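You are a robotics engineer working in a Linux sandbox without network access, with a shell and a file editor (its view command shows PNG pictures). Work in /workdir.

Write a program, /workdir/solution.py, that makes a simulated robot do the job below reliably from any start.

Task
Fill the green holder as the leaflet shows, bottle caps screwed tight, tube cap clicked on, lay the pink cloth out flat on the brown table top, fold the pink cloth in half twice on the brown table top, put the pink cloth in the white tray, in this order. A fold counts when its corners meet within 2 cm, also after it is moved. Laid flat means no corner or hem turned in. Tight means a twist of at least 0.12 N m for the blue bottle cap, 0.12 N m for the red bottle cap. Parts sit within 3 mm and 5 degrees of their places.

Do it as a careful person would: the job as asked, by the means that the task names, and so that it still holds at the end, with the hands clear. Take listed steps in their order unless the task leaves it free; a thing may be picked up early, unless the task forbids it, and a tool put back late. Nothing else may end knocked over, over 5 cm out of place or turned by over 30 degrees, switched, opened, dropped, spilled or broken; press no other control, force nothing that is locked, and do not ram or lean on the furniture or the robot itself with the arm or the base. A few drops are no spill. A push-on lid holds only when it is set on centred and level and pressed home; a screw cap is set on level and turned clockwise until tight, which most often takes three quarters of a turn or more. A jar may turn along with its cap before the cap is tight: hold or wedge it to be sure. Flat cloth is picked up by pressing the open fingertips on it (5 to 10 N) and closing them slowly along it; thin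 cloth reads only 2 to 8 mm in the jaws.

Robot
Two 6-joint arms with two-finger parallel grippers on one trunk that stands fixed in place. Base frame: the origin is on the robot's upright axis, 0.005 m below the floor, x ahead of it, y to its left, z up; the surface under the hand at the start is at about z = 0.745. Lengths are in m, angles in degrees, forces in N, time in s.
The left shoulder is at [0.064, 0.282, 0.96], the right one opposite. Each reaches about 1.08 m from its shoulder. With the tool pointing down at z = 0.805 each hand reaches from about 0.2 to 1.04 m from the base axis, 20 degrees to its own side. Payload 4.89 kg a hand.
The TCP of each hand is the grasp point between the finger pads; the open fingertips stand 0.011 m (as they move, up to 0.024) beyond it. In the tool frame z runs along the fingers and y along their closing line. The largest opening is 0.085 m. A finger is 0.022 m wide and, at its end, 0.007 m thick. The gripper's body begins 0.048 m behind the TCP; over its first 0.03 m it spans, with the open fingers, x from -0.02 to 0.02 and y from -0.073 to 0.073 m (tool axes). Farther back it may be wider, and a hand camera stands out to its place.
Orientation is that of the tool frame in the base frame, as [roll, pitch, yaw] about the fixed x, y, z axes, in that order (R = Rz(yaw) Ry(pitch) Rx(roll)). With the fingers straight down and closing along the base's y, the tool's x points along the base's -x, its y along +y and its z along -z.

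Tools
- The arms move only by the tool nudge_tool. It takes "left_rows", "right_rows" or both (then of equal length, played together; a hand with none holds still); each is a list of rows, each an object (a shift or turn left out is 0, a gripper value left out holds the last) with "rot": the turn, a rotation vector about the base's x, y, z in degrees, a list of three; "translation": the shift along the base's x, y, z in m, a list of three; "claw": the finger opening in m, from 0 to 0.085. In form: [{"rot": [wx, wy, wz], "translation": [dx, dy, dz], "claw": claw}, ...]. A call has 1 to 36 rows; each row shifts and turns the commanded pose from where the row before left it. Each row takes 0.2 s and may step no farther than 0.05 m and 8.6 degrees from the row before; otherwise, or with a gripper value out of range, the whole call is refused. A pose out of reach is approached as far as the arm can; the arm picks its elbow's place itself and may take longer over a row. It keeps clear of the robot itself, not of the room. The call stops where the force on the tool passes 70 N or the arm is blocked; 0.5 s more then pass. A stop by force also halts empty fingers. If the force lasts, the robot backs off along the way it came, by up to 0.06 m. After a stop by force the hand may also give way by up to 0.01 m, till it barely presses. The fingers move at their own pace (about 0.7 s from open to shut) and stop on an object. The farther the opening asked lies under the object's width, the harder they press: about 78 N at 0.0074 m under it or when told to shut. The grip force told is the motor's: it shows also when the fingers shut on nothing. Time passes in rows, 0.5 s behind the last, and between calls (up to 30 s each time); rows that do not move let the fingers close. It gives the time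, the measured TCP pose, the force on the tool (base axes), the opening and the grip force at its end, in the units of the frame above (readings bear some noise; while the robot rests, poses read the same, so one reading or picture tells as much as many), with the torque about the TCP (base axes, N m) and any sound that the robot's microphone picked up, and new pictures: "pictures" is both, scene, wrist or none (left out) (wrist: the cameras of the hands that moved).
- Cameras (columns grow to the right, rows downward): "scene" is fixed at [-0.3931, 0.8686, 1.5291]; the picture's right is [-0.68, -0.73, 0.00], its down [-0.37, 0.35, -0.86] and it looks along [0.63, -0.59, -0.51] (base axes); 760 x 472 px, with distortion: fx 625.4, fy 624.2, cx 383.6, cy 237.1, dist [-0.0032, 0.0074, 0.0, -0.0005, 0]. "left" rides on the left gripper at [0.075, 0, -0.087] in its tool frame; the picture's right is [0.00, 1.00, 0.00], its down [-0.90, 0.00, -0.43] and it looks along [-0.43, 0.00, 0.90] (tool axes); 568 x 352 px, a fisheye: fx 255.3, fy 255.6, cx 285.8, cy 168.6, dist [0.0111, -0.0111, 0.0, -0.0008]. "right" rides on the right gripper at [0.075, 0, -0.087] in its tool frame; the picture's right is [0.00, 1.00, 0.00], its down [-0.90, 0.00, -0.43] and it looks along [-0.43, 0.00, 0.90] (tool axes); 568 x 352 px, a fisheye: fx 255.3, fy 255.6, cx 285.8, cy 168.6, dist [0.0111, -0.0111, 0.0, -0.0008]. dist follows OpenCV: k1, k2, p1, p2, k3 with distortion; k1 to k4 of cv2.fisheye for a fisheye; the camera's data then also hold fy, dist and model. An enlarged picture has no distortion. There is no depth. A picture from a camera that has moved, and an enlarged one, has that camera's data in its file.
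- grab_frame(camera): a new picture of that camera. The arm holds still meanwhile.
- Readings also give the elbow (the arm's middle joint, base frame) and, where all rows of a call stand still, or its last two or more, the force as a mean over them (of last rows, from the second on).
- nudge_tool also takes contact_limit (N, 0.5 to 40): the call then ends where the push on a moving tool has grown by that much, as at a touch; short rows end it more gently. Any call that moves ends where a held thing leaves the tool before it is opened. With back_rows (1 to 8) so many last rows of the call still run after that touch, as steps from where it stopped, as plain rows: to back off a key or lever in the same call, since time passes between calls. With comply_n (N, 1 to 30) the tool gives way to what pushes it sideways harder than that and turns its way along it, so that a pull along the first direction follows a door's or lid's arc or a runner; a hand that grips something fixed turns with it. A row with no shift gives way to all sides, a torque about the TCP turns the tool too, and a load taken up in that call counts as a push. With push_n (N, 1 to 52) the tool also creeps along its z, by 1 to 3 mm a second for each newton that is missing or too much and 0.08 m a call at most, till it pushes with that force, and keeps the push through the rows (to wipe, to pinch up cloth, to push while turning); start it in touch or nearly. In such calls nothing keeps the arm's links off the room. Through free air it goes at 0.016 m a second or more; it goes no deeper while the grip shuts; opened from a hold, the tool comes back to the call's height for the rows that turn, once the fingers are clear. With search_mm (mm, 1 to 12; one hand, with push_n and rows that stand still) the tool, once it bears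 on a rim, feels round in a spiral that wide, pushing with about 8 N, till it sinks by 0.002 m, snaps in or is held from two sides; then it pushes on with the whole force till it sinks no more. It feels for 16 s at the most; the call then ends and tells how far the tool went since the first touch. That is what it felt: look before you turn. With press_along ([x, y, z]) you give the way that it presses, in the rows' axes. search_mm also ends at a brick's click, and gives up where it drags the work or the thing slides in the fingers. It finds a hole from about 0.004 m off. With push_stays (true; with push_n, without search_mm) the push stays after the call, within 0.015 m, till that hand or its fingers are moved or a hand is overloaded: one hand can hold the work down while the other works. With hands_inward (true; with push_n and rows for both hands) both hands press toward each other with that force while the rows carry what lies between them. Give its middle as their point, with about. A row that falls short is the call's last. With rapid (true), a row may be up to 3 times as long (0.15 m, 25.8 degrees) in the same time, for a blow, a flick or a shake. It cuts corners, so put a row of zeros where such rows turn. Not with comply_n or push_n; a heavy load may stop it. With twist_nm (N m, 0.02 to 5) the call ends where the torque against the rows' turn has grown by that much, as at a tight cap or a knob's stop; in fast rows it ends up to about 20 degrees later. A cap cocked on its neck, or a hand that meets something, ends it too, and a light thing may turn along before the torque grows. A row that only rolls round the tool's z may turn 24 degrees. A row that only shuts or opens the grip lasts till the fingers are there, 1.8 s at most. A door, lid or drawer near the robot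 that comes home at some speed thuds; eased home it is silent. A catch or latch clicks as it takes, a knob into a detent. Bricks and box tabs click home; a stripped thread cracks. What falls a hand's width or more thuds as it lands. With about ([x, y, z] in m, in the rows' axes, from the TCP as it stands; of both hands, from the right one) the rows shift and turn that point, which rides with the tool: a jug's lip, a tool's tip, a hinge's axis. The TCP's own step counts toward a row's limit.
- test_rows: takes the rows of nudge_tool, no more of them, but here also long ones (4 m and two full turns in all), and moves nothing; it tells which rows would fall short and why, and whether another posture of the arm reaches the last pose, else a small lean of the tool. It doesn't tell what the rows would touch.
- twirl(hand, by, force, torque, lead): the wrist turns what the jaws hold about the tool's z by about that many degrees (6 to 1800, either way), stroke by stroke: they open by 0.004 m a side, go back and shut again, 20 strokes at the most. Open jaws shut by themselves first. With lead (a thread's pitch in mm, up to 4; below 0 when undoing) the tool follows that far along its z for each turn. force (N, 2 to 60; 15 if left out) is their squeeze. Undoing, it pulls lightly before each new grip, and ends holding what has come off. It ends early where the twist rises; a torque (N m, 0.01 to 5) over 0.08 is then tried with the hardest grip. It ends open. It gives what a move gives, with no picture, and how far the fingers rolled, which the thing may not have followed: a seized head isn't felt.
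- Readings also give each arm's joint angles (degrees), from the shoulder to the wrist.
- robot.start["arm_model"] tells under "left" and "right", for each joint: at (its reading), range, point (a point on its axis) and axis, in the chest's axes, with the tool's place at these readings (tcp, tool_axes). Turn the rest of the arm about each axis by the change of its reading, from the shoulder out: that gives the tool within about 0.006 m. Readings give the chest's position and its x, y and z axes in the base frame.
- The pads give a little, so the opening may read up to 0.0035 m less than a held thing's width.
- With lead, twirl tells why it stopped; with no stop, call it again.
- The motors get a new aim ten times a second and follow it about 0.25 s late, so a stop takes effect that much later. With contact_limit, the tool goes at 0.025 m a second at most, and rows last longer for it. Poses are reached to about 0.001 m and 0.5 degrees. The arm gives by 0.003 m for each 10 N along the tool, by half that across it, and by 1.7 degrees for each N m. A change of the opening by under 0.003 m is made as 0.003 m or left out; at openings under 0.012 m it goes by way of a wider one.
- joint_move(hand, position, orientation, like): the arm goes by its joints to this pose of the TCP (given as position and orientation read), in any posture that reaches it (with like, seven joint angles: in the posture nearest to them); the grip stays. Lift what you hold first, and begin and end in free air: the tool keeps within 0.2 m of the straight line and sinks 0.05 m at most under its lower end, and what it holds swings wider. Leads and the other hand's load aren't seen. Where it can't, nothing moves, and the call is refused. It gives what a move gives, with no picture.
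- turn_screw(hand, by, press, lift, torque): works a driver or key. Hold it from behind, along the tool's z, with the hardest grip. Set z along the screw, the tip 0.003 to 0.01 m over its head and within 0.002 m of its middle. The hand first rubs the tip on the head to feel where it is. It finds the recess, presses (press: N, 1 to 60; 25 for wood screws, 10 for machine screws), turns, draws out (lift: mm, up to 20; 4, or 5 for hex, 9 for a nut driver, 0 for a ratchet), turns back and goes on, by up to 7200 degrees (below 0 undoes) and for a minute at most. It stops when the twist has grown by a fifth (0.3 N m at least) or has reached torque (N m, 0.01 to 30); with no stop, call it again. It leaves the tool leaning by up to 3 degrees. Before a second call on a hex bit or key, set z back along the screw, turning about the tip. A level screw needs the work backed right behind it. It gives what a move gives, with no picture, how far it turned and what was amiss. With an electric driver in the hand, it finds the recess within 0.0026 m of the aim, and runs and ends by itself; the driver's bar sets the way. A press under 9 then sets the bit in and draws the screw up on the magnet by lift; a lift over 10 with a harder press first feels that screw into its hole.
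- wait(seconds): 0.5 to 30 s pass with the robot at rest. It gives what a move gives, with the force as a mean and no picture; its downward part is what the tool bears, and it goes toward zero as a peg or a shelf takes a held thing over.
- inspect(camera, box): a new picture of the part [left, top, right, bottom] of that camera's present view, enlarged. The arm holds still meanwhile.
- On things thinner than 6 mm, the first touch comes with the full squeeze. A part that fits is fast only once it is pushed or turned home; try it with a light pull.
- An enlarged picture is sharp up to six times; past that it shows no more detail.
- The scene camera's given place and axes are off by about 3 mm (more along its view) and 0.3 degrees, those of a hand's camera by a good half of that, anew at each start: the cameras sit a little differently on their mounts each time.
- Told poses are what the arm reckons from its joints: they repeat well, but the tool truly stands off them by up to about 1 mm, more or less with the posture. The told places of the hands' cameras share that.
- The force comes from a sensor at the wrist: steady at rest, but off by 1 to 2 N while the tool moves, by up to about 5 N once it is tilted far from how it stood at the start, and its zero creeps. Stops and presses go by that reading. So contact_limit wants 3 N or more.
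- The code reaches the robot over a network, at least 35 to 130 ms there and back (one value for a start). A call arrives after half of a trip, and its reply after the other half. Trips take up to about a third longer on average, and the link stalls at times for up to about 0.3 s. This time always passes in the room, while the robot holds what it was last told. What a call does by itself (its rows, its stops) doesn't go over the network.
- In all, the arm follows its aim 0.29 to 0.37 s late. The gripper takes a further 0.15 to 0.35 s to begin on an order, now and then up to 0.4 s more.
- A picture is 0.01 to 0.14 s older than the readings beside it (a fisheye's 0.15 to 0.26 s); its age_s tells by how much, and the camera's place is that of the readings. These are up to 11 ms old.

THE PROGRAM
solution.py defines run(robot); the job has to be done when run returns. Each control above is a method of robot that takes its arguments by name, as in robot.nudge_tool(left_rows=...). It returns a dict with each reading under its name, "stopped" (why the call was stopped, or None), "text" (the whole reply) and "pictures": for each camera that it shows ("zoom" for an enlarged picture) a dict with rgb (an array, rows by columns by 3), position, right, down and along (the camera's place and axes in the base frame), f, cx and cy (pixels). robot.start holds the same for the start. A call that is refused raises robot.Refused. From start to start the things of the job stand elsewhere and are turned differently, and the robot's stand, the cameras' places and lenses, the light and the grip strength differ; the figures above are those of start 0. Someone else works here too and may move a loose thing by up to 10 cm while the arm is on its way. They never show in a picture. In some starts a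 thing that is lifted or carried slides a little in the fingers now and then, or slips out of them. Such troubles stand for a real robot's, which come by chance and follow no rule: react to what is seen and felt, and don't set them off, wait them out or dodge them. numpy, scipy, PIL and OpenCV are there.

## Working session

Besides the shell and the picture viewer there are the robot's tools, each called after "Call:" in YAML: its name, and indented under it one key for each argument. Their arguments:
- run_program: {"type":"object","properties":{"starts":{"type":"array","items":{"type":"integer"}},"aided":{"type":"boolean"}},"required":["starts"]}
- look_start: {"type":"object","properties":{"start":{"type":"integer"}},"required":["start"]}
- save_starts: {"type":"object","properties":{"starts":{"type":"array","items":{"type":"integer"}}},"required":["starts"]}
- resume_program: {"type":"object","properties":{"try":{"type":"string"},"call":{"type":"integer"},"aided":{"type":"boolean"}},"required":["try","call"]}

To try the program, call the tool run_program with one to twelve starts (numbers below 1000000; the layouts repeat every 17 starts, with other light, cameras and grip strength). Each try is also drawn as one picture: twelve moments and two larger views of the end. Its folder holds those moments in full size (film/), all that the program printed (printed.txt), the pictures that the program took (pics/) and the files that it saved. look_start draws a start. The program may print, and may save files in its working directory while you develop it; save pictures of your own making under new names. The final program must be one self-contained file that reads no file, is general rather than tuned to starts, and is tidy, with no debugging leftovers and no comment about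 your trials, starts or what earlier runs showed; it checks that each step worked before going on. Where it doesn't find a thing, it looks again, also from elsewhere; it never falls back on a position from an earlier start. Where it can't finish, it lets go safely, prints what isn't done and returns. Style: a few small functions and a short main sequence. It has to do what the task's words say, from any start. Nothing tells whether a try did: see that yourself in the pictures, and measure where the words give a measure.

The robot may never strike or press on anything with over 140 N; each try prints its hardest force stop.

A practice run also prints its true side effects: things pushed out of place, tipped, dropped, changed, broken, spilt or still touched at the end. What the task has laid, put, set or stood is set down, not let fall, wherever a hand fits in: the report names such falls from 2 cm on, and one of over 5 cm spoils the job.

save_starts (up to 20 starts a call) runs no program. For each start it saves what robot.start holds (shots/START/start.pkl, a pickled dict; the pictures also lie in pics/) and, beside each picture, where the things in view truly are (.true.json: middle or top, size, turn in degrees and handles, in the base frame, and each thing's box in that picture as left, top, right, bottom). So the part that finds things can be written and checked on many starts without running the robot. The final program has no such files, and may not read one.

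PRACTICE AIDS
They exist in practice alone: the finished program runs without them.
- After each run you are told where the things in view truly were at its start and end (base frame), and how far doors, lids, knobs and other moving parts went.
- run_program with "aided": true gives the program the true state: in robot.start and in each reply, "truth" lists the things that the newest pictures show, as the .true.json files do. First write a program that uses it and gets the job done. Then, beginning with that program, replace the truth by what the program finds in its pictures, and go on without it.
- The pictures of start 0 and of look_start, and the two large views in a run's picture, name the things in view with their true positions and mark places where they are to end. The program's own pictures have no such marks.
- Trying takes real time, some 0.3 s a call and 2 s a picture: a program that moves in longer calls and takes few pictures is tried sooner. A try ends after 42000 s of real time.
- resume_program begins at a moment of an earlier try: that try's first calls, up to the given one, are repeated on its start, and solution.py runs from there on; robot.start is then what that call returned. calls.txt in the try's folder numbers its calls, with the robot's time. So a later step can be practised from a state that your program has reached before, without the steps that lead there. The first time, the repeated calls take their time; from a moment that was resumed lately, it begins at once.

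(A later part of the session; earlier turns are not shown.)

```bash
cd /workdir && cat src/20_vision.py src/30_fit.py src/40_scene.py
```

```text
# ---------------------------------------------------------------- pictures

# Hues as (log red/green, log blue/green), counted from the hue of the brown table top; shade deepens them.
HUES = {"brown": [(0, 0), (-0.04, 0.06)], "white": [(-0.22, 0.24), (-0.17, 0.13), (-0.28, 0.08)],
        "pink": [(0.03, 0.32), (0.1, 0.23)], "yellow": [(-0.06, -0.55), (0, -1.1)], "orange": [(0.48, -0.62), (0.5, -1.0)],
        "red": [(0.5, 0.2), (0.85, -0.15), (0.92, -0.55)], "purple": [(0.08, 0.7), (0.33, 1.05)],
        "blue": [(-0.52, 0.65), (-0.7, 0.85)], "teal": [(-0.83, 0.28)], "green": [(-0.55, -0.05), (-0.95, -0.3)]}
COLOURS = list(HUES) + ["black"]
CAMERA = Pose([0.075, 0, -0.087], np.c_[Y, unit([-0.9026, 0, -0.4305]), unit([-0.4305, 0, 0.9026])])
FREE_VIEW = 17.0


class View:
    """An enlarged (distortion-free) picture of a hand camera, with the colour of each pixel."""

    def __init__(self, rig, hand, picture):
        self.mount, self.hand = rig.mount, hand
        self.tool, self.opening = rig.pose(hand), rig.width(hand)
        axes = np.c_[picture["right"], picture["down"], picture["along"]]
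        self.told = Pose(picture["position"], Rotation.from_matrix(axes).as_matrix())
        self.f, self.middle = picture["f"], np.array([picture["cx"], picture["cy"]])
        self.rgb = np.asarray(picture["rgb"], np.float32)
        self.shape = self.rgb.shape[:2]
        self.hidden = shadow(self, self.tool, fingers(self.opening))
        self.classify(rig.browns)

    @property
    def camera(self):
        return self.told @ self.mount[self.hand]

    def classify(self, browns):
        logs = np.log(cv2.GaussianBlur(self.rgb, (0, 0), 1.0) + 4)
        tones = np.dstack([logs[..., [0, 2]] - logs[..., [1]], logs.mean(axis=2)])
        some = tones[::4, ::4][self.hidden[::4, ::4] == 0]
        brown = browns.get(self.hand, np.array([0.2, -0.28, 4.5]))
        for reach in (0.1, 0.08) if self.hand in browns else (0.2, 0.14, 0.1, 0.08):
            near = (norm(some[:, :2] - brown[:2]) < reach) & (some[:, 2] > 3.7)
            if near.mean() > 0.06:
                brown = np.median(some[near], axis=0)
        if near.mean() > 0.35:
            browns[self.hand] = brown
        self.hue, self.light = np.float32(tones - brown)[..., :2], tones[..., 2] - brown[2]
        gaps = [np.min([norm(self.hue - np.float32(hue)) for hue in hues], axis=0) for hues in HUES.values()]
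        self.colours = np.argmin(gaps, axis=0)
        dark = self.light < np.where(self.mask("white"), -0.55, -1.0)
        self.colours[dark & self.mask("brown", "white", "pink")] = COLOURS.index("black")

    def mask(self, *names):
        return np.isin(self.colours, [COLOURS.index(name) for name in names])

    def pixels(self, points):
        local = self.camera.inv()(points)
        return local[..., :2] / np.maximum(local[..., 2:], 1e-3) * self.f + self.middle

    def on_plane(self, pixels, z):
        camera = self.camera
        rays = np.c_[(np.reshape(pixels, (-1, 2)) - self.middle) / self.f, np.ones(np.size(pixels) // 2)] @ camera.R.T
        return camera.p + rays * (z - camera.p[2]) / np.minimum(rays[:, 2:], -0.02)

    def holds(self, pixels, margin=2):
        return np.all((pixels >= margin) & (pixels < np.array(self.shape[::-1]) - 1 - margin), axis=-1)


def picture(rig, hand, points):
    """An enlarged picture that takes in the given points, as far as the camera sees them."""
    lens = rig.robot.start["pictures"][hand]
    local = (rig.pose(hand) @ CAMERA).inv()(points)
    angle = np.minimum(np.arctan2(norm(local[:, :2]), local[:, 2]), 1.0)
    spots = unit(local[:, :2]) * angle[:, None] * lens["f"] + [lens["cx"], lens["cy"]]
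    size = np.array(lens["rgb"].shape[1::-1])
    low = np.clip(spots.min(axis=0), 0, size - 60)
    high = np.clip(spots.max(axis=0), low + 60, size)
    reply = rig.call("inspect", camera=hand, box=[int(v) for v in (*low, *high)])
    return View(rig, hand, reply["pictures"]["zoom"])


def ring(centre, radius):
    return np.array([centre + radius * level(angle) for angle in range(0, 360, 30)])


def viewpoint(arm, target, height, side=180.0):
    """A reachable hand pose whose camera sees the target, clear of the fingers, from about overhead."""
    for back in np.arange(0, 0.6, 0.02):
        eye = target + height * Z + back * unit(at_height(arm.base - target, 0))
        along = unit(target - eye)
        right = unit(np.cross(along, level(side)))
        pose = Pose(eye, turn(right, -FREE_VIEW) @ np.c_[right, np.cross(along, right), along]) @ CAMERA.inv()
        if arm.reaches(pose):
            return pose
    raise Trouble("a place to look at is out of reach")


def outlines(mask, least):
    """Outer contours of the mask's patches of at least so many pixels, the largest first."""
    found = cv2.findContours(mask.astype(np.uint8), cv2.RETR_EXTERNAL, cv2.CHAIN_APPROX_NONE)[0]
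    found = sorted(found, key=cv2.contourArea, reverse=True)
    return [each[:, 0].astype(float) for each in found if cv2.contourArea(each) >= least]


# ---------------------------------------------------------------- fitting shapes to pictures

def solid(sections, offset=(0, 0, 0)):
    """Corner points of a convex body from its sections: (z, half x, half y, corner radius), in mm."""
    c, s, _ = np.array([level(angle) for angle in np.arange(5.625, 360, 11.25)]).T
    rings = [np.c_[np.sign(c) * (a - r) + r * c, np.sign(s) * (b - r) + r * s, np.full(len(c), z)]
             for z, a, b, r in sections]
    return np.concatenate(rings) / 1000 + offset


def shadow(view, pose, solids):
    """The pixels that the solids cover."""
    mask = np.zeros(view.shape, np.uint8)
    for corners in solids:
        hull = cv2.convexHull(np.int32(np.clip(view.pixels(pose(corners)), -4000, 4000) * 16))
        cv2.fillConvexPoly(mask, hull, 1, shift=4)
    return mask


def around(loop, spots, step):
    """Points round a closed loop, evenly spread by its spots, each with a second one a little farther on."""
    run = np.r_[0, np.cumsum(norm(spots - np.roll(spots, -1, axis=0)))]
    marks = np.arange(step / 2, run[-1] - step / 4, step)
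    return np.stack([np.stack([np.interp(at, run, np.r_[axis, axis[0]]) for axis in loop.T], axis=1)
                     for at in (marks, marks + step / 4)], axis=1)


def silhouette(view, pose, solids):
    """The solids' common outline in a view, clockwise, as pairs of points in their own frame."""
    inside, pairs = cv2.erode(shadow(view, pose, solids), np.ones((5, 5), np.uint8)), []
    for corners in solids:
        spots = np.float32(view.pixels(pose(corners)))
        order = cv2.convexHull(spots, returnPoints=False)[:, 0]
        pairs.append(around(corners[order], spots[order], max(2.0, cv2.arcLength(spots[order], True) / 150)))
    pairs = np.concatenate(pairs)
    return pairs[sample(inside, view.pixels(pose(pairs)))[:, 0] == 0]


def sample(image, spots):
    return cv2.remap(np.float32(image), *np.float32(spots).transpose(2, 0, 1), cv2.INTER_LINEAR,
                     borderMode=cv2.BORDER_REPLICATE)


def edges(view, mask, spots, normals, reach):
    """How far along each normal the mask ends at an edge of the picture; nan where it does not."""
    steps = np.arange(-reach - 3, reach + 3.01, 0.25)
    lines = spots[:, None] + normals[:, None] * steps[:, None]
    leaving = -ndimage.gaussian_filter1d(sample(mask, lines), 8, axis=1, order=1) * 20
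    contrast = norm(ndimage.gaussian_filter1d(sample(np.sqrt(view.rgb), lines), 3, axis=1, order=1))
    score = (leaving > 0.5) * (abs(steps) <= reach) * contrast ** 0.5 / (1 + (steps / reach) ** 2)
    return np.where(score.max(axis=1) > 0, steps[score.argmax(axis=1)], np.nan)


def fit(view, mask, outline, pose, freedom, hidden=0, reach=0.005):
    """Shift and turn a shape till its outline lies on the mask's edges; gives the pose and the share that agrees.

    freedom tells how far it may go along (m) and about (degrees) x, y and z; hidden pixels do not count.
    """
    scale = np.r_[freedom[:3], np.radians(freedom[3:])]
    placed = lambda u: pose.varied(u * scale)
    hidden = cv2.dilate(np.zeros(view.shape, np.uint8) | hidden, np.ones((7, 7), np.uint8))
    u, grain = np.zeros(6), norm(pose.p - view.camera.p) / view.f
    for span in np.maximum(np.array([reach, reach * 0.6, 0.0015, 0.001]) / grain, 2.5):
        pairs = outline(placed(u))
        spots = view.pixels(placed(u)(pairs))
        shown = view.holds(spots[:, 0], 4) & (sample(hidden, spots)[:, 0] == 0) if len(pairs) else []
        if np.sum(shown) < 12:
            return pose, 0.0
        points, spots = pairs[shown, 0], spots[shown]
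        normals = unit(spots[:, 1] - spots[:, 0])[:, ::-1] * (1, -1)
        goals = spots[:, 0] + normals * edges(view, mask, spots[:, 0], normals, span)[:, None]
        misses = lambda u: np.sum((view.pixels(placed(u)(points)) - goals) * normals, axis=1)
        costs = lambda u: np.r_[np.nan_to_num(np.arcsinh(misses(u) / max(span / 5, 0.5))), u]
        u = least_squares(costs, u, max_nfev=12).x
    return placed(u), np.sum(abs(misses(u)) < max(1.4, 0.0009 / grain)) / max(len(points), len(pairs) / 4)


# ---------------------------------------------------------------- the hand's own shape

def fingertip(opening):
    """How far the fingertips stand beyond the TCP."""
    return np.sqrt(0.0571 ** 2 - (opening / 2 - 0.0054) ** 2) - 0.0324


def both_fingers(sections, opening, outward):
    return [solid(sections, (0, side * (opening / 2 + outward), fingertip(opening))) for side in (1, -1)]


@functools.cache
def pads(opening):
    return both_fingers([(z, half, 3.2, 0) for z, half in ((-37, 11), (-4, 11), (-1.2, 9.8), (0, 7))], opening, 0.0032)


def fingers(opening):
    """Pads, finger backs, links and palm, in the tool frame."""
    links = [np.array([(x, side * y, z) for x in (-half, half)]) for side in (1, -1) for half, y, z in (
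        (0.016, opening / 2, fingertip(opening) - 0.038), (0.016, opening / 2 + 0.014, fingertip(opening) - 0.038),
        (0.012, opening / 2 + 0.034, fingertip(opening) - 0.046), (0.014, 0.075, -0.075), (0.02, 0.01, -0.085))]
    return (pads(opening) + both_fingers([(-38, 8, 4, 0), (-13, 8, 4, 0), (-7, 5, 3, 0)], opening, 0.010)
            + [np.concatenate(links[:5]), np.concatenate(links[5:]), solid([(-100, 20, 45, 0), (-48, 20, 15, 0)])])


@functools.cache
def hand_points(opening):
    """Points spread over the whole hand with its wrist and camera, in the tool frame."""
    rest = [solid([(-260, 45, 45, 45), (-100, 38, 38, 38)]), solid([(-125, 80, 18, 0), (-83, 80, 18, 0)], (0.022, 0, 0))]
    return np.concatenate([spread(corners) for corners in fingers(opening) + rest])


@functools.cache
def hand_tree():
    return KDTree(hand_points(OPEN))


def hand_gap(other):
    """How near the hands are, with the other one at a pose in this one's frame."""
    return hand_tree().query(other(hand_points(OPEN)), distance_upper_bound=0.02)[0].min()


def spread(corners):
    """Points all over the surface of a convex body."""
    shares = np.array([(a, b, 12 - a - b) for a in range(13) for b in range(13 - a)]) / 12
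    points = (shares @ corners[ConvexHull(corners).simplices]).reshape(-1, 3)
    grid = np.clip(np.ptp(corners, axis=0).max() / 12, 0.003, 0.012)
    return np.r_[np.unique(corners, axis=0), points[np.unique(np.round(points / grid), axis=0, return_index=True)[1]]]


def calibrate(rig, hand):
    """Correct the told place of a hand's camera by where it sees its own fingertips."""
    tool, opening = rig.pose(hand), rig.width(hand)
    view = picture(rig, hand, tool(np.concatenate(pads(opening + 0.015) + pads(opening - 0.025))))

    def outline(pose):
        pairs = silhouette(view, pose, pads(opening))
        _, aside, along = pairs[:, 0].T
        return pairs[((abs(aside) < opening / 2 + 0.003) | (along > fingertip(opening) - 0.006)) & (along > -0.015)]

    dark = view.mask("black") | view.mask("white") & (view.light < 0.1)
    seen, share = fit(view, dark, outline, tool, (0.003, 0.003, 0.003, 0, 0, 0))
    if share > 0.7:
        rig.mount[hand] = view.told.inv() @ view.camera.shifted(tool.p - seen.p)
    return share > 0.7


# ---------------------------------------------------------------- the things and the holder

def turned(*profile):
    """Sections of a round body from (z, radius) pairs."""
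    return [(z, r, r, r) for z, r in profile]


def rounded(a, b, height, r):
    """Sections of a box with rounded edges."""
    steps = ((0, 1), (0.3 * r, 0.3), (r, 0), (height - r, 0), (height - 0.3 * r, 0.3), (height, 1))
    return [(z, a - r * inset, b - r * inset, r * (1 - inset) + 0.1) for z, inset in steps]


def distance_to(sections, points):
    """About how far points (in the body's frame) are outside a body."""
    z, *sizes = np.array(sections, float).T / 1000
    a, b, r = (np.interp(points[:, 2], z, size) for size in sizes)
    corner = abs(points[:, :2]) - np.c_[a - r, b - r]
    out = np.c_[norm(np.maximum(corner, 0)) + np.minimum(corner.max(axis=1), 0) - r,
                np.maximum(z[0] - points[:, 2], points[:, 2] - z[-1])]
    return norm(np.maximum(out, 0)) + np.minimum(out.max(axis=1), 0)


class Thing:
    """A loose part: convex bodies round its z axis, from its foot up, and where it was seen last.

    It is held at the height hold, squeezed by give (mm). A dark end is not fitted; it only tells how the thing lies.
    """

    def __init__(self, name, colours, bodies, hold, dark_end=None, give=4):
        self.name, self.colours, self.hold, self.give = name, colours, hold / 1000, give / 1000
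        self.bodies, self.dark_end = bodies + [dark_end] * bool(dark_end), dark_end
        self.solids = [solid(body) for body in bodies]
        self.corners = np.concatenate([solid(body) for body in self.bodies])
        self.points = np.concatenate([spread(solid(body)) for body in self.bodies])
        self.half = np.array(bodies[0])[:, 1:3].max(axis=0) / 1000
        self.round, self.height = np.ptp(self.half) < 0.002, self.corners[:, 2].max()
        self.pose, self.trust, self.home = None, 0.0, False

    @property
    def upright(self):
        return self.pose.R[2, 2] > 0.97

    @property
    def middle(self):
        return self.pose(Z * self.height / 2)

    def mask(self, view):
        return cv2.morphologyEx(np.uint8(view.mask(*self.colours)), cv2.MORPH_CLOSE, np.ones((3, 3), np.uint8))

    def fit(self, view, pose, freedom, hidden=0):
        return fit(view, self.mask(view), lambda at: silhouette(view, at, self.solids), pose, freedom, view.hidden | hidden)

    def rests(self):
        """The ways it can lie on a level surface: for each face, its poses all the way round."""
        for R in [np.eye(3), turn(X, 90)] + [turn(Y, 90)] * (not self.round):
            yaws = [0] if self.round and R[2, 2] > 0.5 else range(0, 360, 12)
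            yield [Pose(Z * -np.min(self.corners @ R[2]), turn(Z, yaw) @ R) for yaw in yaws]

    def laid_over(self, view, hull, pose):
        """A pose shifted to lie under a patch of a picture, and how well the two overlap."""
        seen = np.concatenate(self.solids)
        for _ in range(3):
            drawn = cv2.convexHull(np.float32(view.pixels(pose(seen))))
            middles = view.on_plane([middle_of(hull), middle_of(drawn)], pose(seen)[:, 2].mean())
            pose = pose.shifted(middles[0] - middles[1])
        both = cv2.intersectConvexConvex(hull, drawn)[0]
        overlap = both / (cv2.contourArea(hull) + cv2.contourArea(drawn) - both)
        return pose, overlap * self.end_seen(view, pose)

    def shows(self, view, pose, *colours):
        """How much of its place in a picture has one of the colours."""
        place = cv2.erode(shadow(view, pose, self.solids), np.ones((3, 3), np.uint8)) > 0
        return view.mask(*colours)[place].sum() / max(place.sum(), 1)

    def sighting(self, view, guess):
        """The fitted pose on the table, and how far outline and colours bear it out."""
        pose, share = self.fit(view, guess, ANY_PLACE)
        tint = self.shows(view, pose, *self.colours) ** 0.5 * min(1, self.shows(view, pose, self.colours[0]) / 0.35)
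        whole = view.holds(view.pixels(pose(np.concatenate(self.solids)))).mean()
        return pose, share * tint * whole * self.end_seen(view, pose) * (1 if self.dark_end or pose.R[2, 2] > 0.9 else 0.9)

    def end_seen(self, view, pose):
        """A factor from 0.75 to 1 for how well a dark end shows where this pose puts it."""
        if not self.dark_end:
            return 1.0
        spots = view.pixels(pose(np.outer(np.linspace(0.72, 0.92, 6) * self.height, Z)))
        return 0.75 + 0.25 * np.mean((sample(view.light, spots[None]) < -0.4) & view.holds(spots))


def make_things():
    neck = [turned((61.5, 7.5), (70.5, 7.5), (74.5, 3.6)), turned((74, 3.7), (81, 1.9))]
    screw_cap = [turned((0, 11.3), (19.3, 11.3), (22.7, 9.6))]
    return {thing.name: thing for thing in (
        Thing("cleaner bottle", ("white", "blue", "teal"), [rounded(19, 12, 62, 4)] + neck, 47),
        Thing("anti-static bottle", ("white", "red", "orange"), [rounded(15, 11, 62, 4)] + neck, 47),
        Thing("block", ("teal",), [rounded(14, 20, 52.4, 3)], 39, give=9),
        Thing("blower", ("orange",), [turned((0, 11), (7, 16.6), (20, 18.3), (34, 19), (46, 17.6), (53, 12.6), (61, 4.5))],
              38, turned((61, 4.2), (92, 1.8)), give=8),
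        Thing("tube", ("purple",), [turned((0, 11), (61, 11)), turned((61, 8.4), (66, 7.8), (72, 3.4))], 48),
        Thing("brush", ("yellow",), [[(0, 6.2, 5.4, 4), (2, 8, 7, 5.5), (75, 8, 7, 5.5)]], 64, turned((75, 6.5), (115, 7.5))),
        Thing("blue cap", ("blue",), screw_cap, 14),
        Thing("red cap", ("red",), screw_cap, 14),
        Thing("tube cap", ("white",), [turned((0, 11.4), (15.8, 11.4))], 13))}


# The holder's frame lies in the middle of its top, with the labelled front toward -x.
HOLDER = [(-26, 31, 126, 0), (0, 31, 126, 0)]
POCKETS = {"cleaner bottle": (98, 12.7, 19.7, 0), "anti-static bottle": (52, 11.7, 15.7, 0),
           "brush": (18, 8.7, 8.7, 8.7), "tube": (-12, 11.7, 11.7, 11.7),
           "blower": (-54, 19.7, 19.7, 19.7), "block": (-101, 20.7, 14.7, 0)}
POCKET_DEPTH = 0.022
TABLE_FROM_HOLDER = Pose([0.059, -0.315, -0.026])
LEAFLET_FROM = 0.02
ANY_PLACE = (0.01, 0.01, 0, 0, 0, 10)


def holder_rims():
    loops = [solid(HOLDER[1:])[::-1]] + [solid([(0, *size)], Y * y / 1000) for y, *size in POCKETS.values()]
    return np.concatenate([around(loop, loop, 0.002) for loop in loops])


def fit_holder(view, pose, freedom, hidden=0, reach=0.005):
    green = view.mask("green")
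    top = green & (view.light > np.percentile(view.light[green], 75) - 0.4) if green.any() else green
    rims = holder_rims()
    rims = rims[view.holds(view.pixels(pose(rims[:, 0])))]
    return fit(view, top, lambda _: rims, pose, freedom, view.hidden | hidden, reach)


def find_holder(view, height):
    """The holder's pose, from the green patch that its rims fit best; None if there is none."""
    found = []
    for patch in outlines(view.mask("green"), 800)[:3]:
        middle, sides, angle = cv2.minAreaRect(np.float32(view.on_plane(patch, height)[:, :2]))
        for yaw in np.array([0, 180]) + angle + 90 * (sides[0] > sides[1]):
            guess = Pose(at_height(middle, height), turn(Z, yaw))
            found.append(fit_holder(view, guess, (0.01, 0.01, 0.015, 0, 0, 3), reach=0.012))
    pose, share = max(found, key=lambda each: each[1], default=(None, 0))
    return pose if share > 0.55 else None


class Scene:
    """What is known of the table: its frame, the holder, the things and the cloth."""

    def __init__(self, holder):
        self.holder, self.table = holder, holder @ TABLE_FROM_HOLDER
        self.z = self.table.p[2]
        self.things, self.cloth = make_things(), np.empty((0, 3))

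    def known(self, but=None):
        return [thing for thing in self.things.values() if thing.pose and thing is not but]

    def covered(self, view, things):
        return shadow(view, Pose(), [thing.pose(solid(body)) for thing in things for body in thing.bodies])

    def bare(self, view):
        """The pixels that show the table top in front of the leaflet, without the holder and what it holds."""
        area = [self.table([x, y, 0]) for x in (-0.338, LEAFLET_FROM) for y in (-0.22, 0.588)]
        taken = shadow(view, self.holder, [solid(HOLDER)]) | self.covered(view, [t for t in self.known() if t.home])
        return shadow(view, Pose(), [np.array(area)]) & ~taken

    def guesses(self, view, thing):
        """Resting poses that might explain a patch of the thing's colours."""
        mask = cv2.morphologyEx(thing.mask(view) & self.bare(view), cv2.MORPH_OPEN, np.ones((3, 3), np.uint8))
        for patch in outlines(mask, (0.012 * view.f / (view.camera.p[2] - self.z)) ** 2):
            hull, spot = cv2.convexHull(np.float32(patch)), view.on_plane(patch.mean(axis=0), self.z)[0]
            for rests in thing.rests():
                laid = sorted((thing.laid_over(view, hull, rest.shifted(spot)) for rest in rests), key=lambda g: -g[1])
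                yield from (pose for pose, overlap in laid[:3] if overlap > 0.5)

    def update(self, view):
        """Give each loose thing the place that a view, or else an earlier one, bears out best."""
        loose, sightings = [thing for thing in self.things.values() if not thing.home], []
        for thing in loose:
            guesses, thing.trust = list(self.guesses(view, thing)), thing.trust * 0.8
            if thing.pose and view.holds(view.pixels(thing.pose(thing.corners)), 8).all():
                guesses, thing.trust = guesses + [thing.pose], 0.0
                if thing.shows(view, thing.pose, "brown") > 0.5:
                    thing.pose = None
            sightings += [(*thing.sighting(view, guess), thing) for guess in guesses]
        for pose, trust, thing in sorted(sightings, key=lambda sighting: -sighting[1]):
            middle = pose(Z * thing.height / 2)
            rivals = [thing] + [other for other in loose if other.pose and norm((other.middle - middle)[:2]) < 0.019]
            if trust > max(0.6, *(rival.trust for rival in rivals)):
                for rival in rivals:
                    rival.pose, rival.trust = None, 0.0
                thing.pose, thing.trust = pose, trust
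        self.note_cloth(view)

    def note_cloth(self, view):
        pink = cv2.erode(np.uint8(view.mask("pink")) & self.bare(view), np.ones((7, 7), np.uint8))
        points = view.on_plane(np.argwhere(pink[::5, ::5])[:, ::-1] * 5, self.z + 0.01)
        self.cloth = np.r_[self.cloth[~view.holds(view.pixels(self.cloth))], points]

    def clearance(self, points, but=None):
        """How near points come to the holder, the leaflet and the things; the cloth may be brushed."""
        low = points[points[:, 2] < self.z + 0.15]
        x, y, z = self.table.inv()(points).T
        gaps = [np.maximum.reduce([LEAFLET_FROM + 0.4 * z - x, -0.12 - y, z - 0.28]).min()]
        for pose, bodies in [(self.holder, [HOLDER])] + [(each.pose, each.bodies) for each in self.known(but)]:
            near = pose.inv()(low[norm(low - pose.p) < 0.16])
            gaps += [distance_to(body, near).min() for body in bodies if len(near)]
        lowest = low[low[:, 2] < self.z + 0.025]
        if len(lowest) and len(self.cloth):
            gaps.append(0.002 + KDTree(self.cloth[:, :2]).query(lowest[:, :2])[0].min() / 2)
        return min(gaps)


def middle_of(polygon):
    moments = cv2.moments(polygon)
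    return np.array([moments["m10"], moments["m01"]]) / max(moments["m00"], 1e-9)
```

```bash
cd /workdir && cat src/50_kit.py
```

```text
# ---------------------------------------------------------------- filling the holder

HAND = "left"
CAPS = {"blue cap": "cleaner bottle", "red cap": "anti-static bottle", "tube cap": "tube"}
SCREW_CAPS = ("blue cap", "red cap")
LEAFLET_ORDER = ("cleaner bottle", "anti-static bottle", "blue cap", "red cap", "brush", "tube", "tube cap", "block", "blower")
CAP_SEAT = 0.062
PITCH = 3.0
TIGHT = 0.2
OVERHEAD = 0.135


@dataclass
class Grip:
    """A way to take a thing: the tool in the thing's frame, the width held and the opening to come with."""
    tool: Pose
    width: float
    opening: float


def travel(rig, scene, goal, held=None, **options):
    """Up, across and down: the empty hand over everything, a held thing no higher than the way asks."""
    arm, start = rig.arm[HAND], rig.pose(HAND)
    points = hand_points(round(max(rig.width(HAND), options.get("claw", 0)), 2))
    if held:
        points = np.r_[points, (start.inv() @ held.pose)(held.points)]
    for height in scene.z + np.arange(0.04 if held else OVERHEAD, 0.2, 0.015):
        up, over = (pose.shifted(Z * max(0, height - pose(points)[:, 2].min())) for pose in (start, goal))
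        way = [arm.between(up, over, share) for share in np.linspace(0, 1, 21)]
        way = [pose.shifted(Z * max(0, height - pose(points)[:, 2].min())) for pose in way]
        if not held or min(scene.clearance(np.r_[pose(points), arm.wrist_points(pose)], held) for pose in way) > 0.01:
            break
    stopped = rig.follow({HAND: way + [goal]}, step=0.035 if held else 0.045, rest=2, **options)
    if held:
        held.pose = rig.pose(HAND) @ start.inv() @ held.pose
    if stopped:
        raise Trouble("the hand was stopped on its way: " + stopped)


def look_at(rig, scene, target, radius, height):
    travel(rig, scene, viewpoint(rig.arm[HAND], target, height), claw=OPEN)
    return picture(rig, HAND, ring(target, radius))


def feel(rig, scene, point, sides):
    """Touch down on a point with the closed fingertips; tells how much higher than that they met something."""
    poses = [hand_down(point + Z * (fingertip(0) + 0.027), heading(scene.holder.R[:, 0]) + side) for side in sides]
    arm, now = rig.arm[HAND], rig.pose(HAND)
    travel(rig, scene, min(poses, key=lambda pose: abs(arm.roll(pose) - arm.roll(now))), claw=0)
    rig.shift(HAND, -Z * 0.035, step=0.002, contact_limit=4)
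    return rig.pose(HAND).p[2] - fingertip(0) - point[2]


def glimpse_holder(rig):
    height = rig.pose(HAND).p[2] + 0.12
    for spot in ([0.68, 0.27], [0.78, 0.15], [0.6, 0.4], [0.6, 0.05], [0.8, 0.4]):
        target = np.r_[spot, 0.77]
        rig.move(HAND, viewpoint(rig.arm[HAND], target, height - target[2]), rest=2)
        holder = find_holder(picture(rig, HAND, ring(target, 0.3)), target[2])
        if holder:
            return holder
    raise Trouble("the green holder was not found")


def find_scene(rig):
    """Measure the holder, and with it the table, by sight and touch; the touch also sets the camera's depth right."""
    scene = Scene(glimpse_holder(rig))
    rig.arm["right"].table = scene.table
    park(rig, scene, "right")
    for spot in ((-0.27, 0.3), (-0.27, 0.1), (-0.2, 0.42)):
        look_at(rig, scene, scene.table([*spot, 0]), 0.1, 0.3)
        if calibrate(rig, HAND):
            break
    view = look_at(rig, scene, scene.holder.p, 0.15, 0.22)
    holder, share = fit_holder(view, scene.holder, (0.005, 0.005, 0.01, 0, 0, 2))
    rise = feel(rig, Scene(holder), holder([-0.018, 0.003, 0]), (180,))
    if share < 0.5 or not -0.007 < rise < 0.01:
        raise Trouble("the green holder is not where it seemed to be")
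    toward = view.tool(Z * fingertip(view.opening)) - view.camera.p
    rig.mount[HAND] = view.told.inv() @ view.camera.shifted(toward * rise / toward[2])
    rig.shift(HAND, Z * 0.12)
    return Scene(fit_holder(view, holder.shifted(Z * rise), (0.005, 0.005, 0, 0, 0, 1))[0])


def survey(rig, scene, wanted):
    """Look over the table, from further places as long as a wanted thing is missing."""
    spots = ((-0.17, 0.4), (-0.17, 0.12), (-0.33, 0.15), (-0.33, 0.42), (-0.2, 0.58), (-0.03, 0.5), (-0.03, 0.2), (-0.1, -0.05))
    for number, spot in enumerate(spots):
        if number >= 2 and all(thing.pose for thing in wanted):
            break
        scene.update(look_at(rig, scene, scene.table([*spot, 0]), 0.21, 0.36))


def locate(rig, scene, thing):
    """See a thing and its neighbours from straight above."""
    for _ in range(4):
        if not thing.pose:
            survey(rig, scene, [thing])
        if not thing.pose:
            break
        middle = thing.middle
        scene.update(look_at(rig, scene, at_height(middle, scene.z), 0.14, 0.26))
        if thing.trust < 0.6:
            thing.pose = None
        elif norm(thing.middle - middle) < 0.03:
            return
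    raise Trouble(f"the {thing.name} was not found")


def grips(thing):
    """Ways to take a thing where it is, with level jaws across its axis and the fingertips off its support."""
    axis, support = thing.pose.R[:, 2], thing.pose(thing.corners)[:, 2].min()
    if abs(axis[2]) > 0.7:
        closings = [thing.pose.R @ level(spin) for spin in range(0, 360, 15 if thing.round else 90)]
    else:
        closings = [side * np.cross(axis, Z) for side in (1, -1)]
    for closing, lean in itertools.product(closings, (0, 15, -15, 30, -30, 45, -45, 60)):
        closing = unit(at_height(closing, 0))
        width = 2 * (thing.half[0] if thing.round else thing.half @ abs(closing @ thing.pose.R)[:2])
        tool = hand_down(thing.pose(Z * thing.hold), heading(closing) + 90, lean)
        tool = tool.shifted(tool.R[:, 2] * (0.01 - fingertip(width)))
        tool = tool.shifted(Z * max(0, support + 0.002 - tool(np.concatenate(pads(round(width, 3))))[:, 2].min()))
        for room in (0.018, 0.01):
            yield Grip(thing.pose.inv() @ tool, width, width + room)


def backed_off(tool, thing):
    """The tool drawn back along its z till the fingertips are clear of the thing's top."""
    local = (tool.inv() @ thing.pose)(thing.corners)
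    between = local[abs(local[:, 0]) < 0.025, 2].min(initial=0.01)
    return tool.shifted(tool.R[:, 2] * (between - 0.034))


def room_for(rig, scene, thing, tool, opening):
    """The clearance of the hand at a pose and on its way there; negative if it is out of reach."""
    way = [tool.shifted(-tool.R[:, 2] * back) for back in (0, 0.025, 0.05)]
    points = hand_points(round(opening, 3))
    if tool(points)[:, 2].min() < scene.z + 0.001 or not all(map(rig.arm[HAND].reaches, way + [way[-1].shifted(Z * 0.04)])):
        return -1.0
    return min(scene.clearance(np.r_[pose(points), rig.arm[HAND].wrist_points(pose)], thing) for pose in way)


def plan(rig, scene, thing, ways, goals):
    """The grip and goal pose that leave the hand most room and least lean; None if it fits nowhere."""
    rated = {}

    def rate(tool, opening):
        key = (*tool.p.round(3), *tool.R.round(2).ravel(), round(opening, 3))
        if key not in rated:
            room = room_for(rig, scene, thing, tool, opening)
            lean = np.degrees(np.arccos(min(-tool.R[2, 2], 1)))
            rated[key] = (min(room, 0.008) - lean * 1e-4 - lean ** 2 * 4e-6 - abs(rig.arm[HAND].roll(tool)) * 1e-5
                          if room > 0.001 else -np.inf)
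        return rated[key]

    options = [(rate(thing.pose @ grip.tool, grip.opening) + (grip.opening - 1.6 * grip.width) / 3, grip)
               for grip in ways]
    best, chosen = -np.inf, None
    for taking, grip in sorted(options, key=lambda option: -option[0]):
        for goal in goals if taking + 0.008 > best else ():
            score = taking + rate(goal @ grip.tool, grip.width + 0.008)
            if score > best:
                best, chosen = score, (grip, goal)
    return chosen


def near_view(rig, *clouds):
    points = np.concatenate(clouds)
    return picture(rig, HAND, points + unit(points - points.mean(axis=0)) * 0.012)


def pick(rig, scene, thing, grip):
    """Hover, check that the thing is still there, and take it."""
    travel(rig, scene, backed_off(thing.pose @ grip.tool, thing), claw=grip.opening)
    view = near_view(rig, thing.pose(thing.corners))
    pose, share = thing.fit(view, thing.pose, (0.002, 0.002, 0, 0, 0, 2), scene.covered(view, scene.known(but=thing)))
    if share < 0.4 and thing.shows(view, thing.pose, "brown") > 0.25:
        raise Trouble(f"the {thing.name} is no longer where it was")
    thing.pose = pose = pose if share >= 0.4 else thing.pose
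    rig.follow({HAND: [backed_off(pose @ grip.tool, thing)]})
    if rig.follow({HAND: [pose @ grip.tool]}, step=0.005, contact_limit=5):
        raise Trouble(f"the fingers met something at the {thing.name}")
    rig.grip([HAND], grip.width - thing.give)
    if not holding(rig, thing, grip):
        raise Trouble(f"the {thing.name} is not in the jaws")
    tool = rig.pose(HAND)
    thing.pose = pose.shifted(tool.R[:, 1] * ((tool.p - pose(Z * thing.hold)) @ tool.R[:, 1]))


def holding(rig, thing, grip):
    return abs(rig.width(HAND) - grip.width) < thing.give + 0.0005 and rig.reading[HAND + "_grip_force"] > 4


def move_held(rig, thing, *stops, **options):
    """Bring a held thing straight through poses, and keep track of it."""
    held = rig.pose(HAND).inv() @ thing.pose
    way = [a.toward(b, share) for a, b in zip((thing.pose,) + stops, stops) for share in (0.25, 0.5, 0.75, 1)]
    stopped = rig.follow({HAND: [pose @ held.inv() for pose in way]}, **options)
    thing.pose = rig.pose(HAND) @ held
    return stopped


def carry(rig, scene, thing, goal):
    travel(rig, scene, goal @ thing.pose.inv() @ rig.pose(HAND), thing)


def let_go(rig, thing, grip):
    rig.grip([HAND], grip.width + 0.008)
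    rig.follow({HAND: [backed_off(rig.pose(HAND), thing)]}, step=0.012, rest=2)


def set_down(rig, scene, thing, grip, place):
    carry(rig, scene, thing, place.shifted(Z * 0.02))
    move_held(rig, thing, place.shifted(-Z * 0.005), step=0.003, contact_limit=4)
    let_go(rig, thing, grip)
    thing.pose = place


def goals_of(scene, thing):
    """The poses in which a thing is home: a box either way round, a round thing turned any way."""
    if thing.name in CAPS:
        home = Pose(scene.things[CAPS[thing.name]].pose(Z * CAP_SEAT), scene.holder.R)
    else:
        home = scene.holder @ Pose([0, POCKETS[thing.name][0] / 1000, -POCKET_DEPTH], turn(Z, -90))
    spins = range(0, 360, 15 if thing.round else 180)
    return [home @ Pose(R=turn(Z, spin)) for spin in spins]


def free_places(scene, thing):
    """Resting poses at the roomiest spot near a thing: upright, or lying if it is too slim to stand."""
    spots = [scene.table([x, y, 0]) for x in np.arange(-0.28, -0.13, 0.02) for y in np.arange(0.1, 0.52, 0.02)]
    room = lambda spot: scene.clearance(np.array([spot + Z * 0.01]), thing)
    spot = max(spots, key=lambda spot: min(room(spot), 0.08) - 0.05 * norm(spot - thing.pose.p))
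    rest = list(thing.rests())[int(thing.height > 8 * thing.half[0])][0]
    rest = rest.shifted(-at_height(rest(Z * thing.height / 2), 0))
    return [Pose(spot, turn(Z, yaw)) @ rest for yaw in range(0, 360, 30)]


def line_up(rig, scene, thing, goal):
    """Hold the thing over its pocket, and correct the goal by the holder as the hand sees it from there."""
    carry(rig, scene, thing, goal.shifted(Z * (POCKET_DEPTH + 0.011)))
    view = near_view(rig, thing.pose(thing.corners), ring(at_height(goal.p, scene.holder.p[2]), 0.05))
    seen, share = fit_holder(view, scene.holder, (0.002, 0.002, 0, 0, 0, 0), scene.covered(view, scene.known()))
    return goal.shifted(seen.p - scene.holder.p) if share > 0.4 and view.tool.R[2, 2] < -0.8 else goal


def corner_first(rig, scene, thing, goal):
    """Dip the foot's corner into the pocket, bring it up against the walls and stand the thing up there."""
    lead, mouth = scene.holder.R @ unit([-1, -1, 0]), goal.shifted(Z * POCKET_DEPTH)
    tipped = lambda aside, up, degrees: mouth.varied(np.r_[lead * aside + Z * up, np.cross(Z, lead) * np.radians(degrees)])
    move_held(rig, thing, tipped(-0.003, 0.011, 7), step=0.004, degrees=2)
    if move_held(rig, thing, tipped(-0.003, -0.0005, 7), step=0.0015, contact_limit=4):
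        mouth = mouth.shifted(Z * (thing.pose.p[2] - mouth.p[2] + 0.001))
    move_held(rig, thing, tipped(0.0015, -0.0005, 7), tipped(0.0015, -0.0025, 0), tipped(0, -0.004, 0), step=0.0015, degrees=1)


def lower_home(rig, thing, goal, slack):
    """Lower a held thing till it sits; feel for the opening if it lands on the rim."""
    move_held(rig, thing, goal.shifted(-Z * 0.003), step=0.002, contact_limit=6)
    if thing.pose.p[2] > goal.p[2] + slack:
        held = rig.pose(HAND).inv() @ thing.pose
        rig.rows({HAND: [{}] * 3}, push_n=10, search_mm=4, press_along=[0, 0, -1])
        thing.pose = rig.pose(HAND) @ held
    if thing.pose.p[2] > goal.p[2] + slack:
        raise Trouble(f"the {thing.name} does not go in")


def fasten(rig, scene, thing, grip):
    """Screw tight or click on what needs it, and let go; tells whether that worked and the top is at its height."""
    done = True
    if thing.name in SCREW_CAPS:
        done = "torque" in str(rig.call("twirl", hand=HAND, by=1200, force=15, torque=TIGHT, lead=PITCH)["stopped"])
    let_go(rig, thing, grip)
    rise = feel(rig, scene, thing.pose(Z * thing.height), (90, 270))
    if thing.name == "tube cap" and abs(rise) < 0.005:
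        rig.rows({HAND: [{}] * 12}, push_n=52, press_along=[0, 0, -1])
        return "snap" in rig.heard
    return done and abs(rise) < 0.003


def take_again(rig, scene, thing, grip, hold):
    """Take a badly seated thing where it was let go; a screw cap is undone first."""
    travel(rig, scene, backed_off(hold, thing).shifted(Z * 0.02), claw=grip.opening)
    rig.follow({HAND: [hold]}, step=0.004, contact_limit=5)
    if thing.name in SCREW_CAPS:
        rig.call("twirl", hand=HAND, by=-1000, force=15, lead=-PITCH)
    rig.grip([HAND], grip.width - thing.give)
    thing.pose = rig.pose(HAND) @ grip.tool.inv()


def seat(rig, scene, thing, grip, goal):
    """Set a held thing in its pocket or on its neck, and make it fast."""
    if thing.name in CAPS:
        carry(rig, scene, thing, goal.shifted(Z * (scene.things[CAPS[thing.name]].height - CAP_SEAT + 0.008)))
    else:
        goal = line_up(rig, scene, thing, goal)
        corner_first(rig, scene, thing, goal)
    rig.heard = ""
    lower_home(rig, thing, goal, 0.012)
    if not holding(rig, thing, grip):
        raise Trouble(f"the {thing.name} has left the jaws")
    thing.pose, hold = goal, rig.pose(HAND)
    thing.home = fasten(rig, scene, thing, grip)
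    if not thing.home:
        take_again(rig, scene, thing, grip, hold)
        raise Trouble(f"the {thing.name} did not sit right")


def install(rig, scene, thing):
    """Take a thing from the table and seat it; where no grip allows that, move it to a free spot instead."""
    locate(rig, scene, thing)
    ways = list(grips(thing))
    straight = [grip for grip in ways if thing.name not in CAPS or grip.tool.R[2, 2] < -0.999]
    direct = plan(rig, scene, thing, straight, goals_of(scene, thing))
    grip, goal = direct or plan(rig, scene, thing, ways, free_places(scene, thing)) or (None, None)
    if not grip:
        raise Trouble(f"the hand has no room to take the {thing.name}")
    pick(rig, scene, thing, grip)
    origin = thing.pose
    try:
        (seat if direct else set_down)(rig, scene, thing, grip, goal)
    except Trouble:
        if holding(rig, thing, grip):
            set_down(rig, scene, thing, grip, origin)
        raise


def fill_holder(rig, scene):
    survey(rig, scene, scene.things.values())
    for name in LEAFLET_ORDER:
        thing = scene.things[name]
        for _ in range(7):
            try:
                install(rig, scene, thing)
            except Trouble as trouble:
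                print("Trying again:", trouble)
                rig.shift(HAND, Z * 0.04, claw=rig.width(HAND) + 0.006)
            if thing.home:
                break
        else:
            raise Trouble(f"the {name} is not in its place")
```

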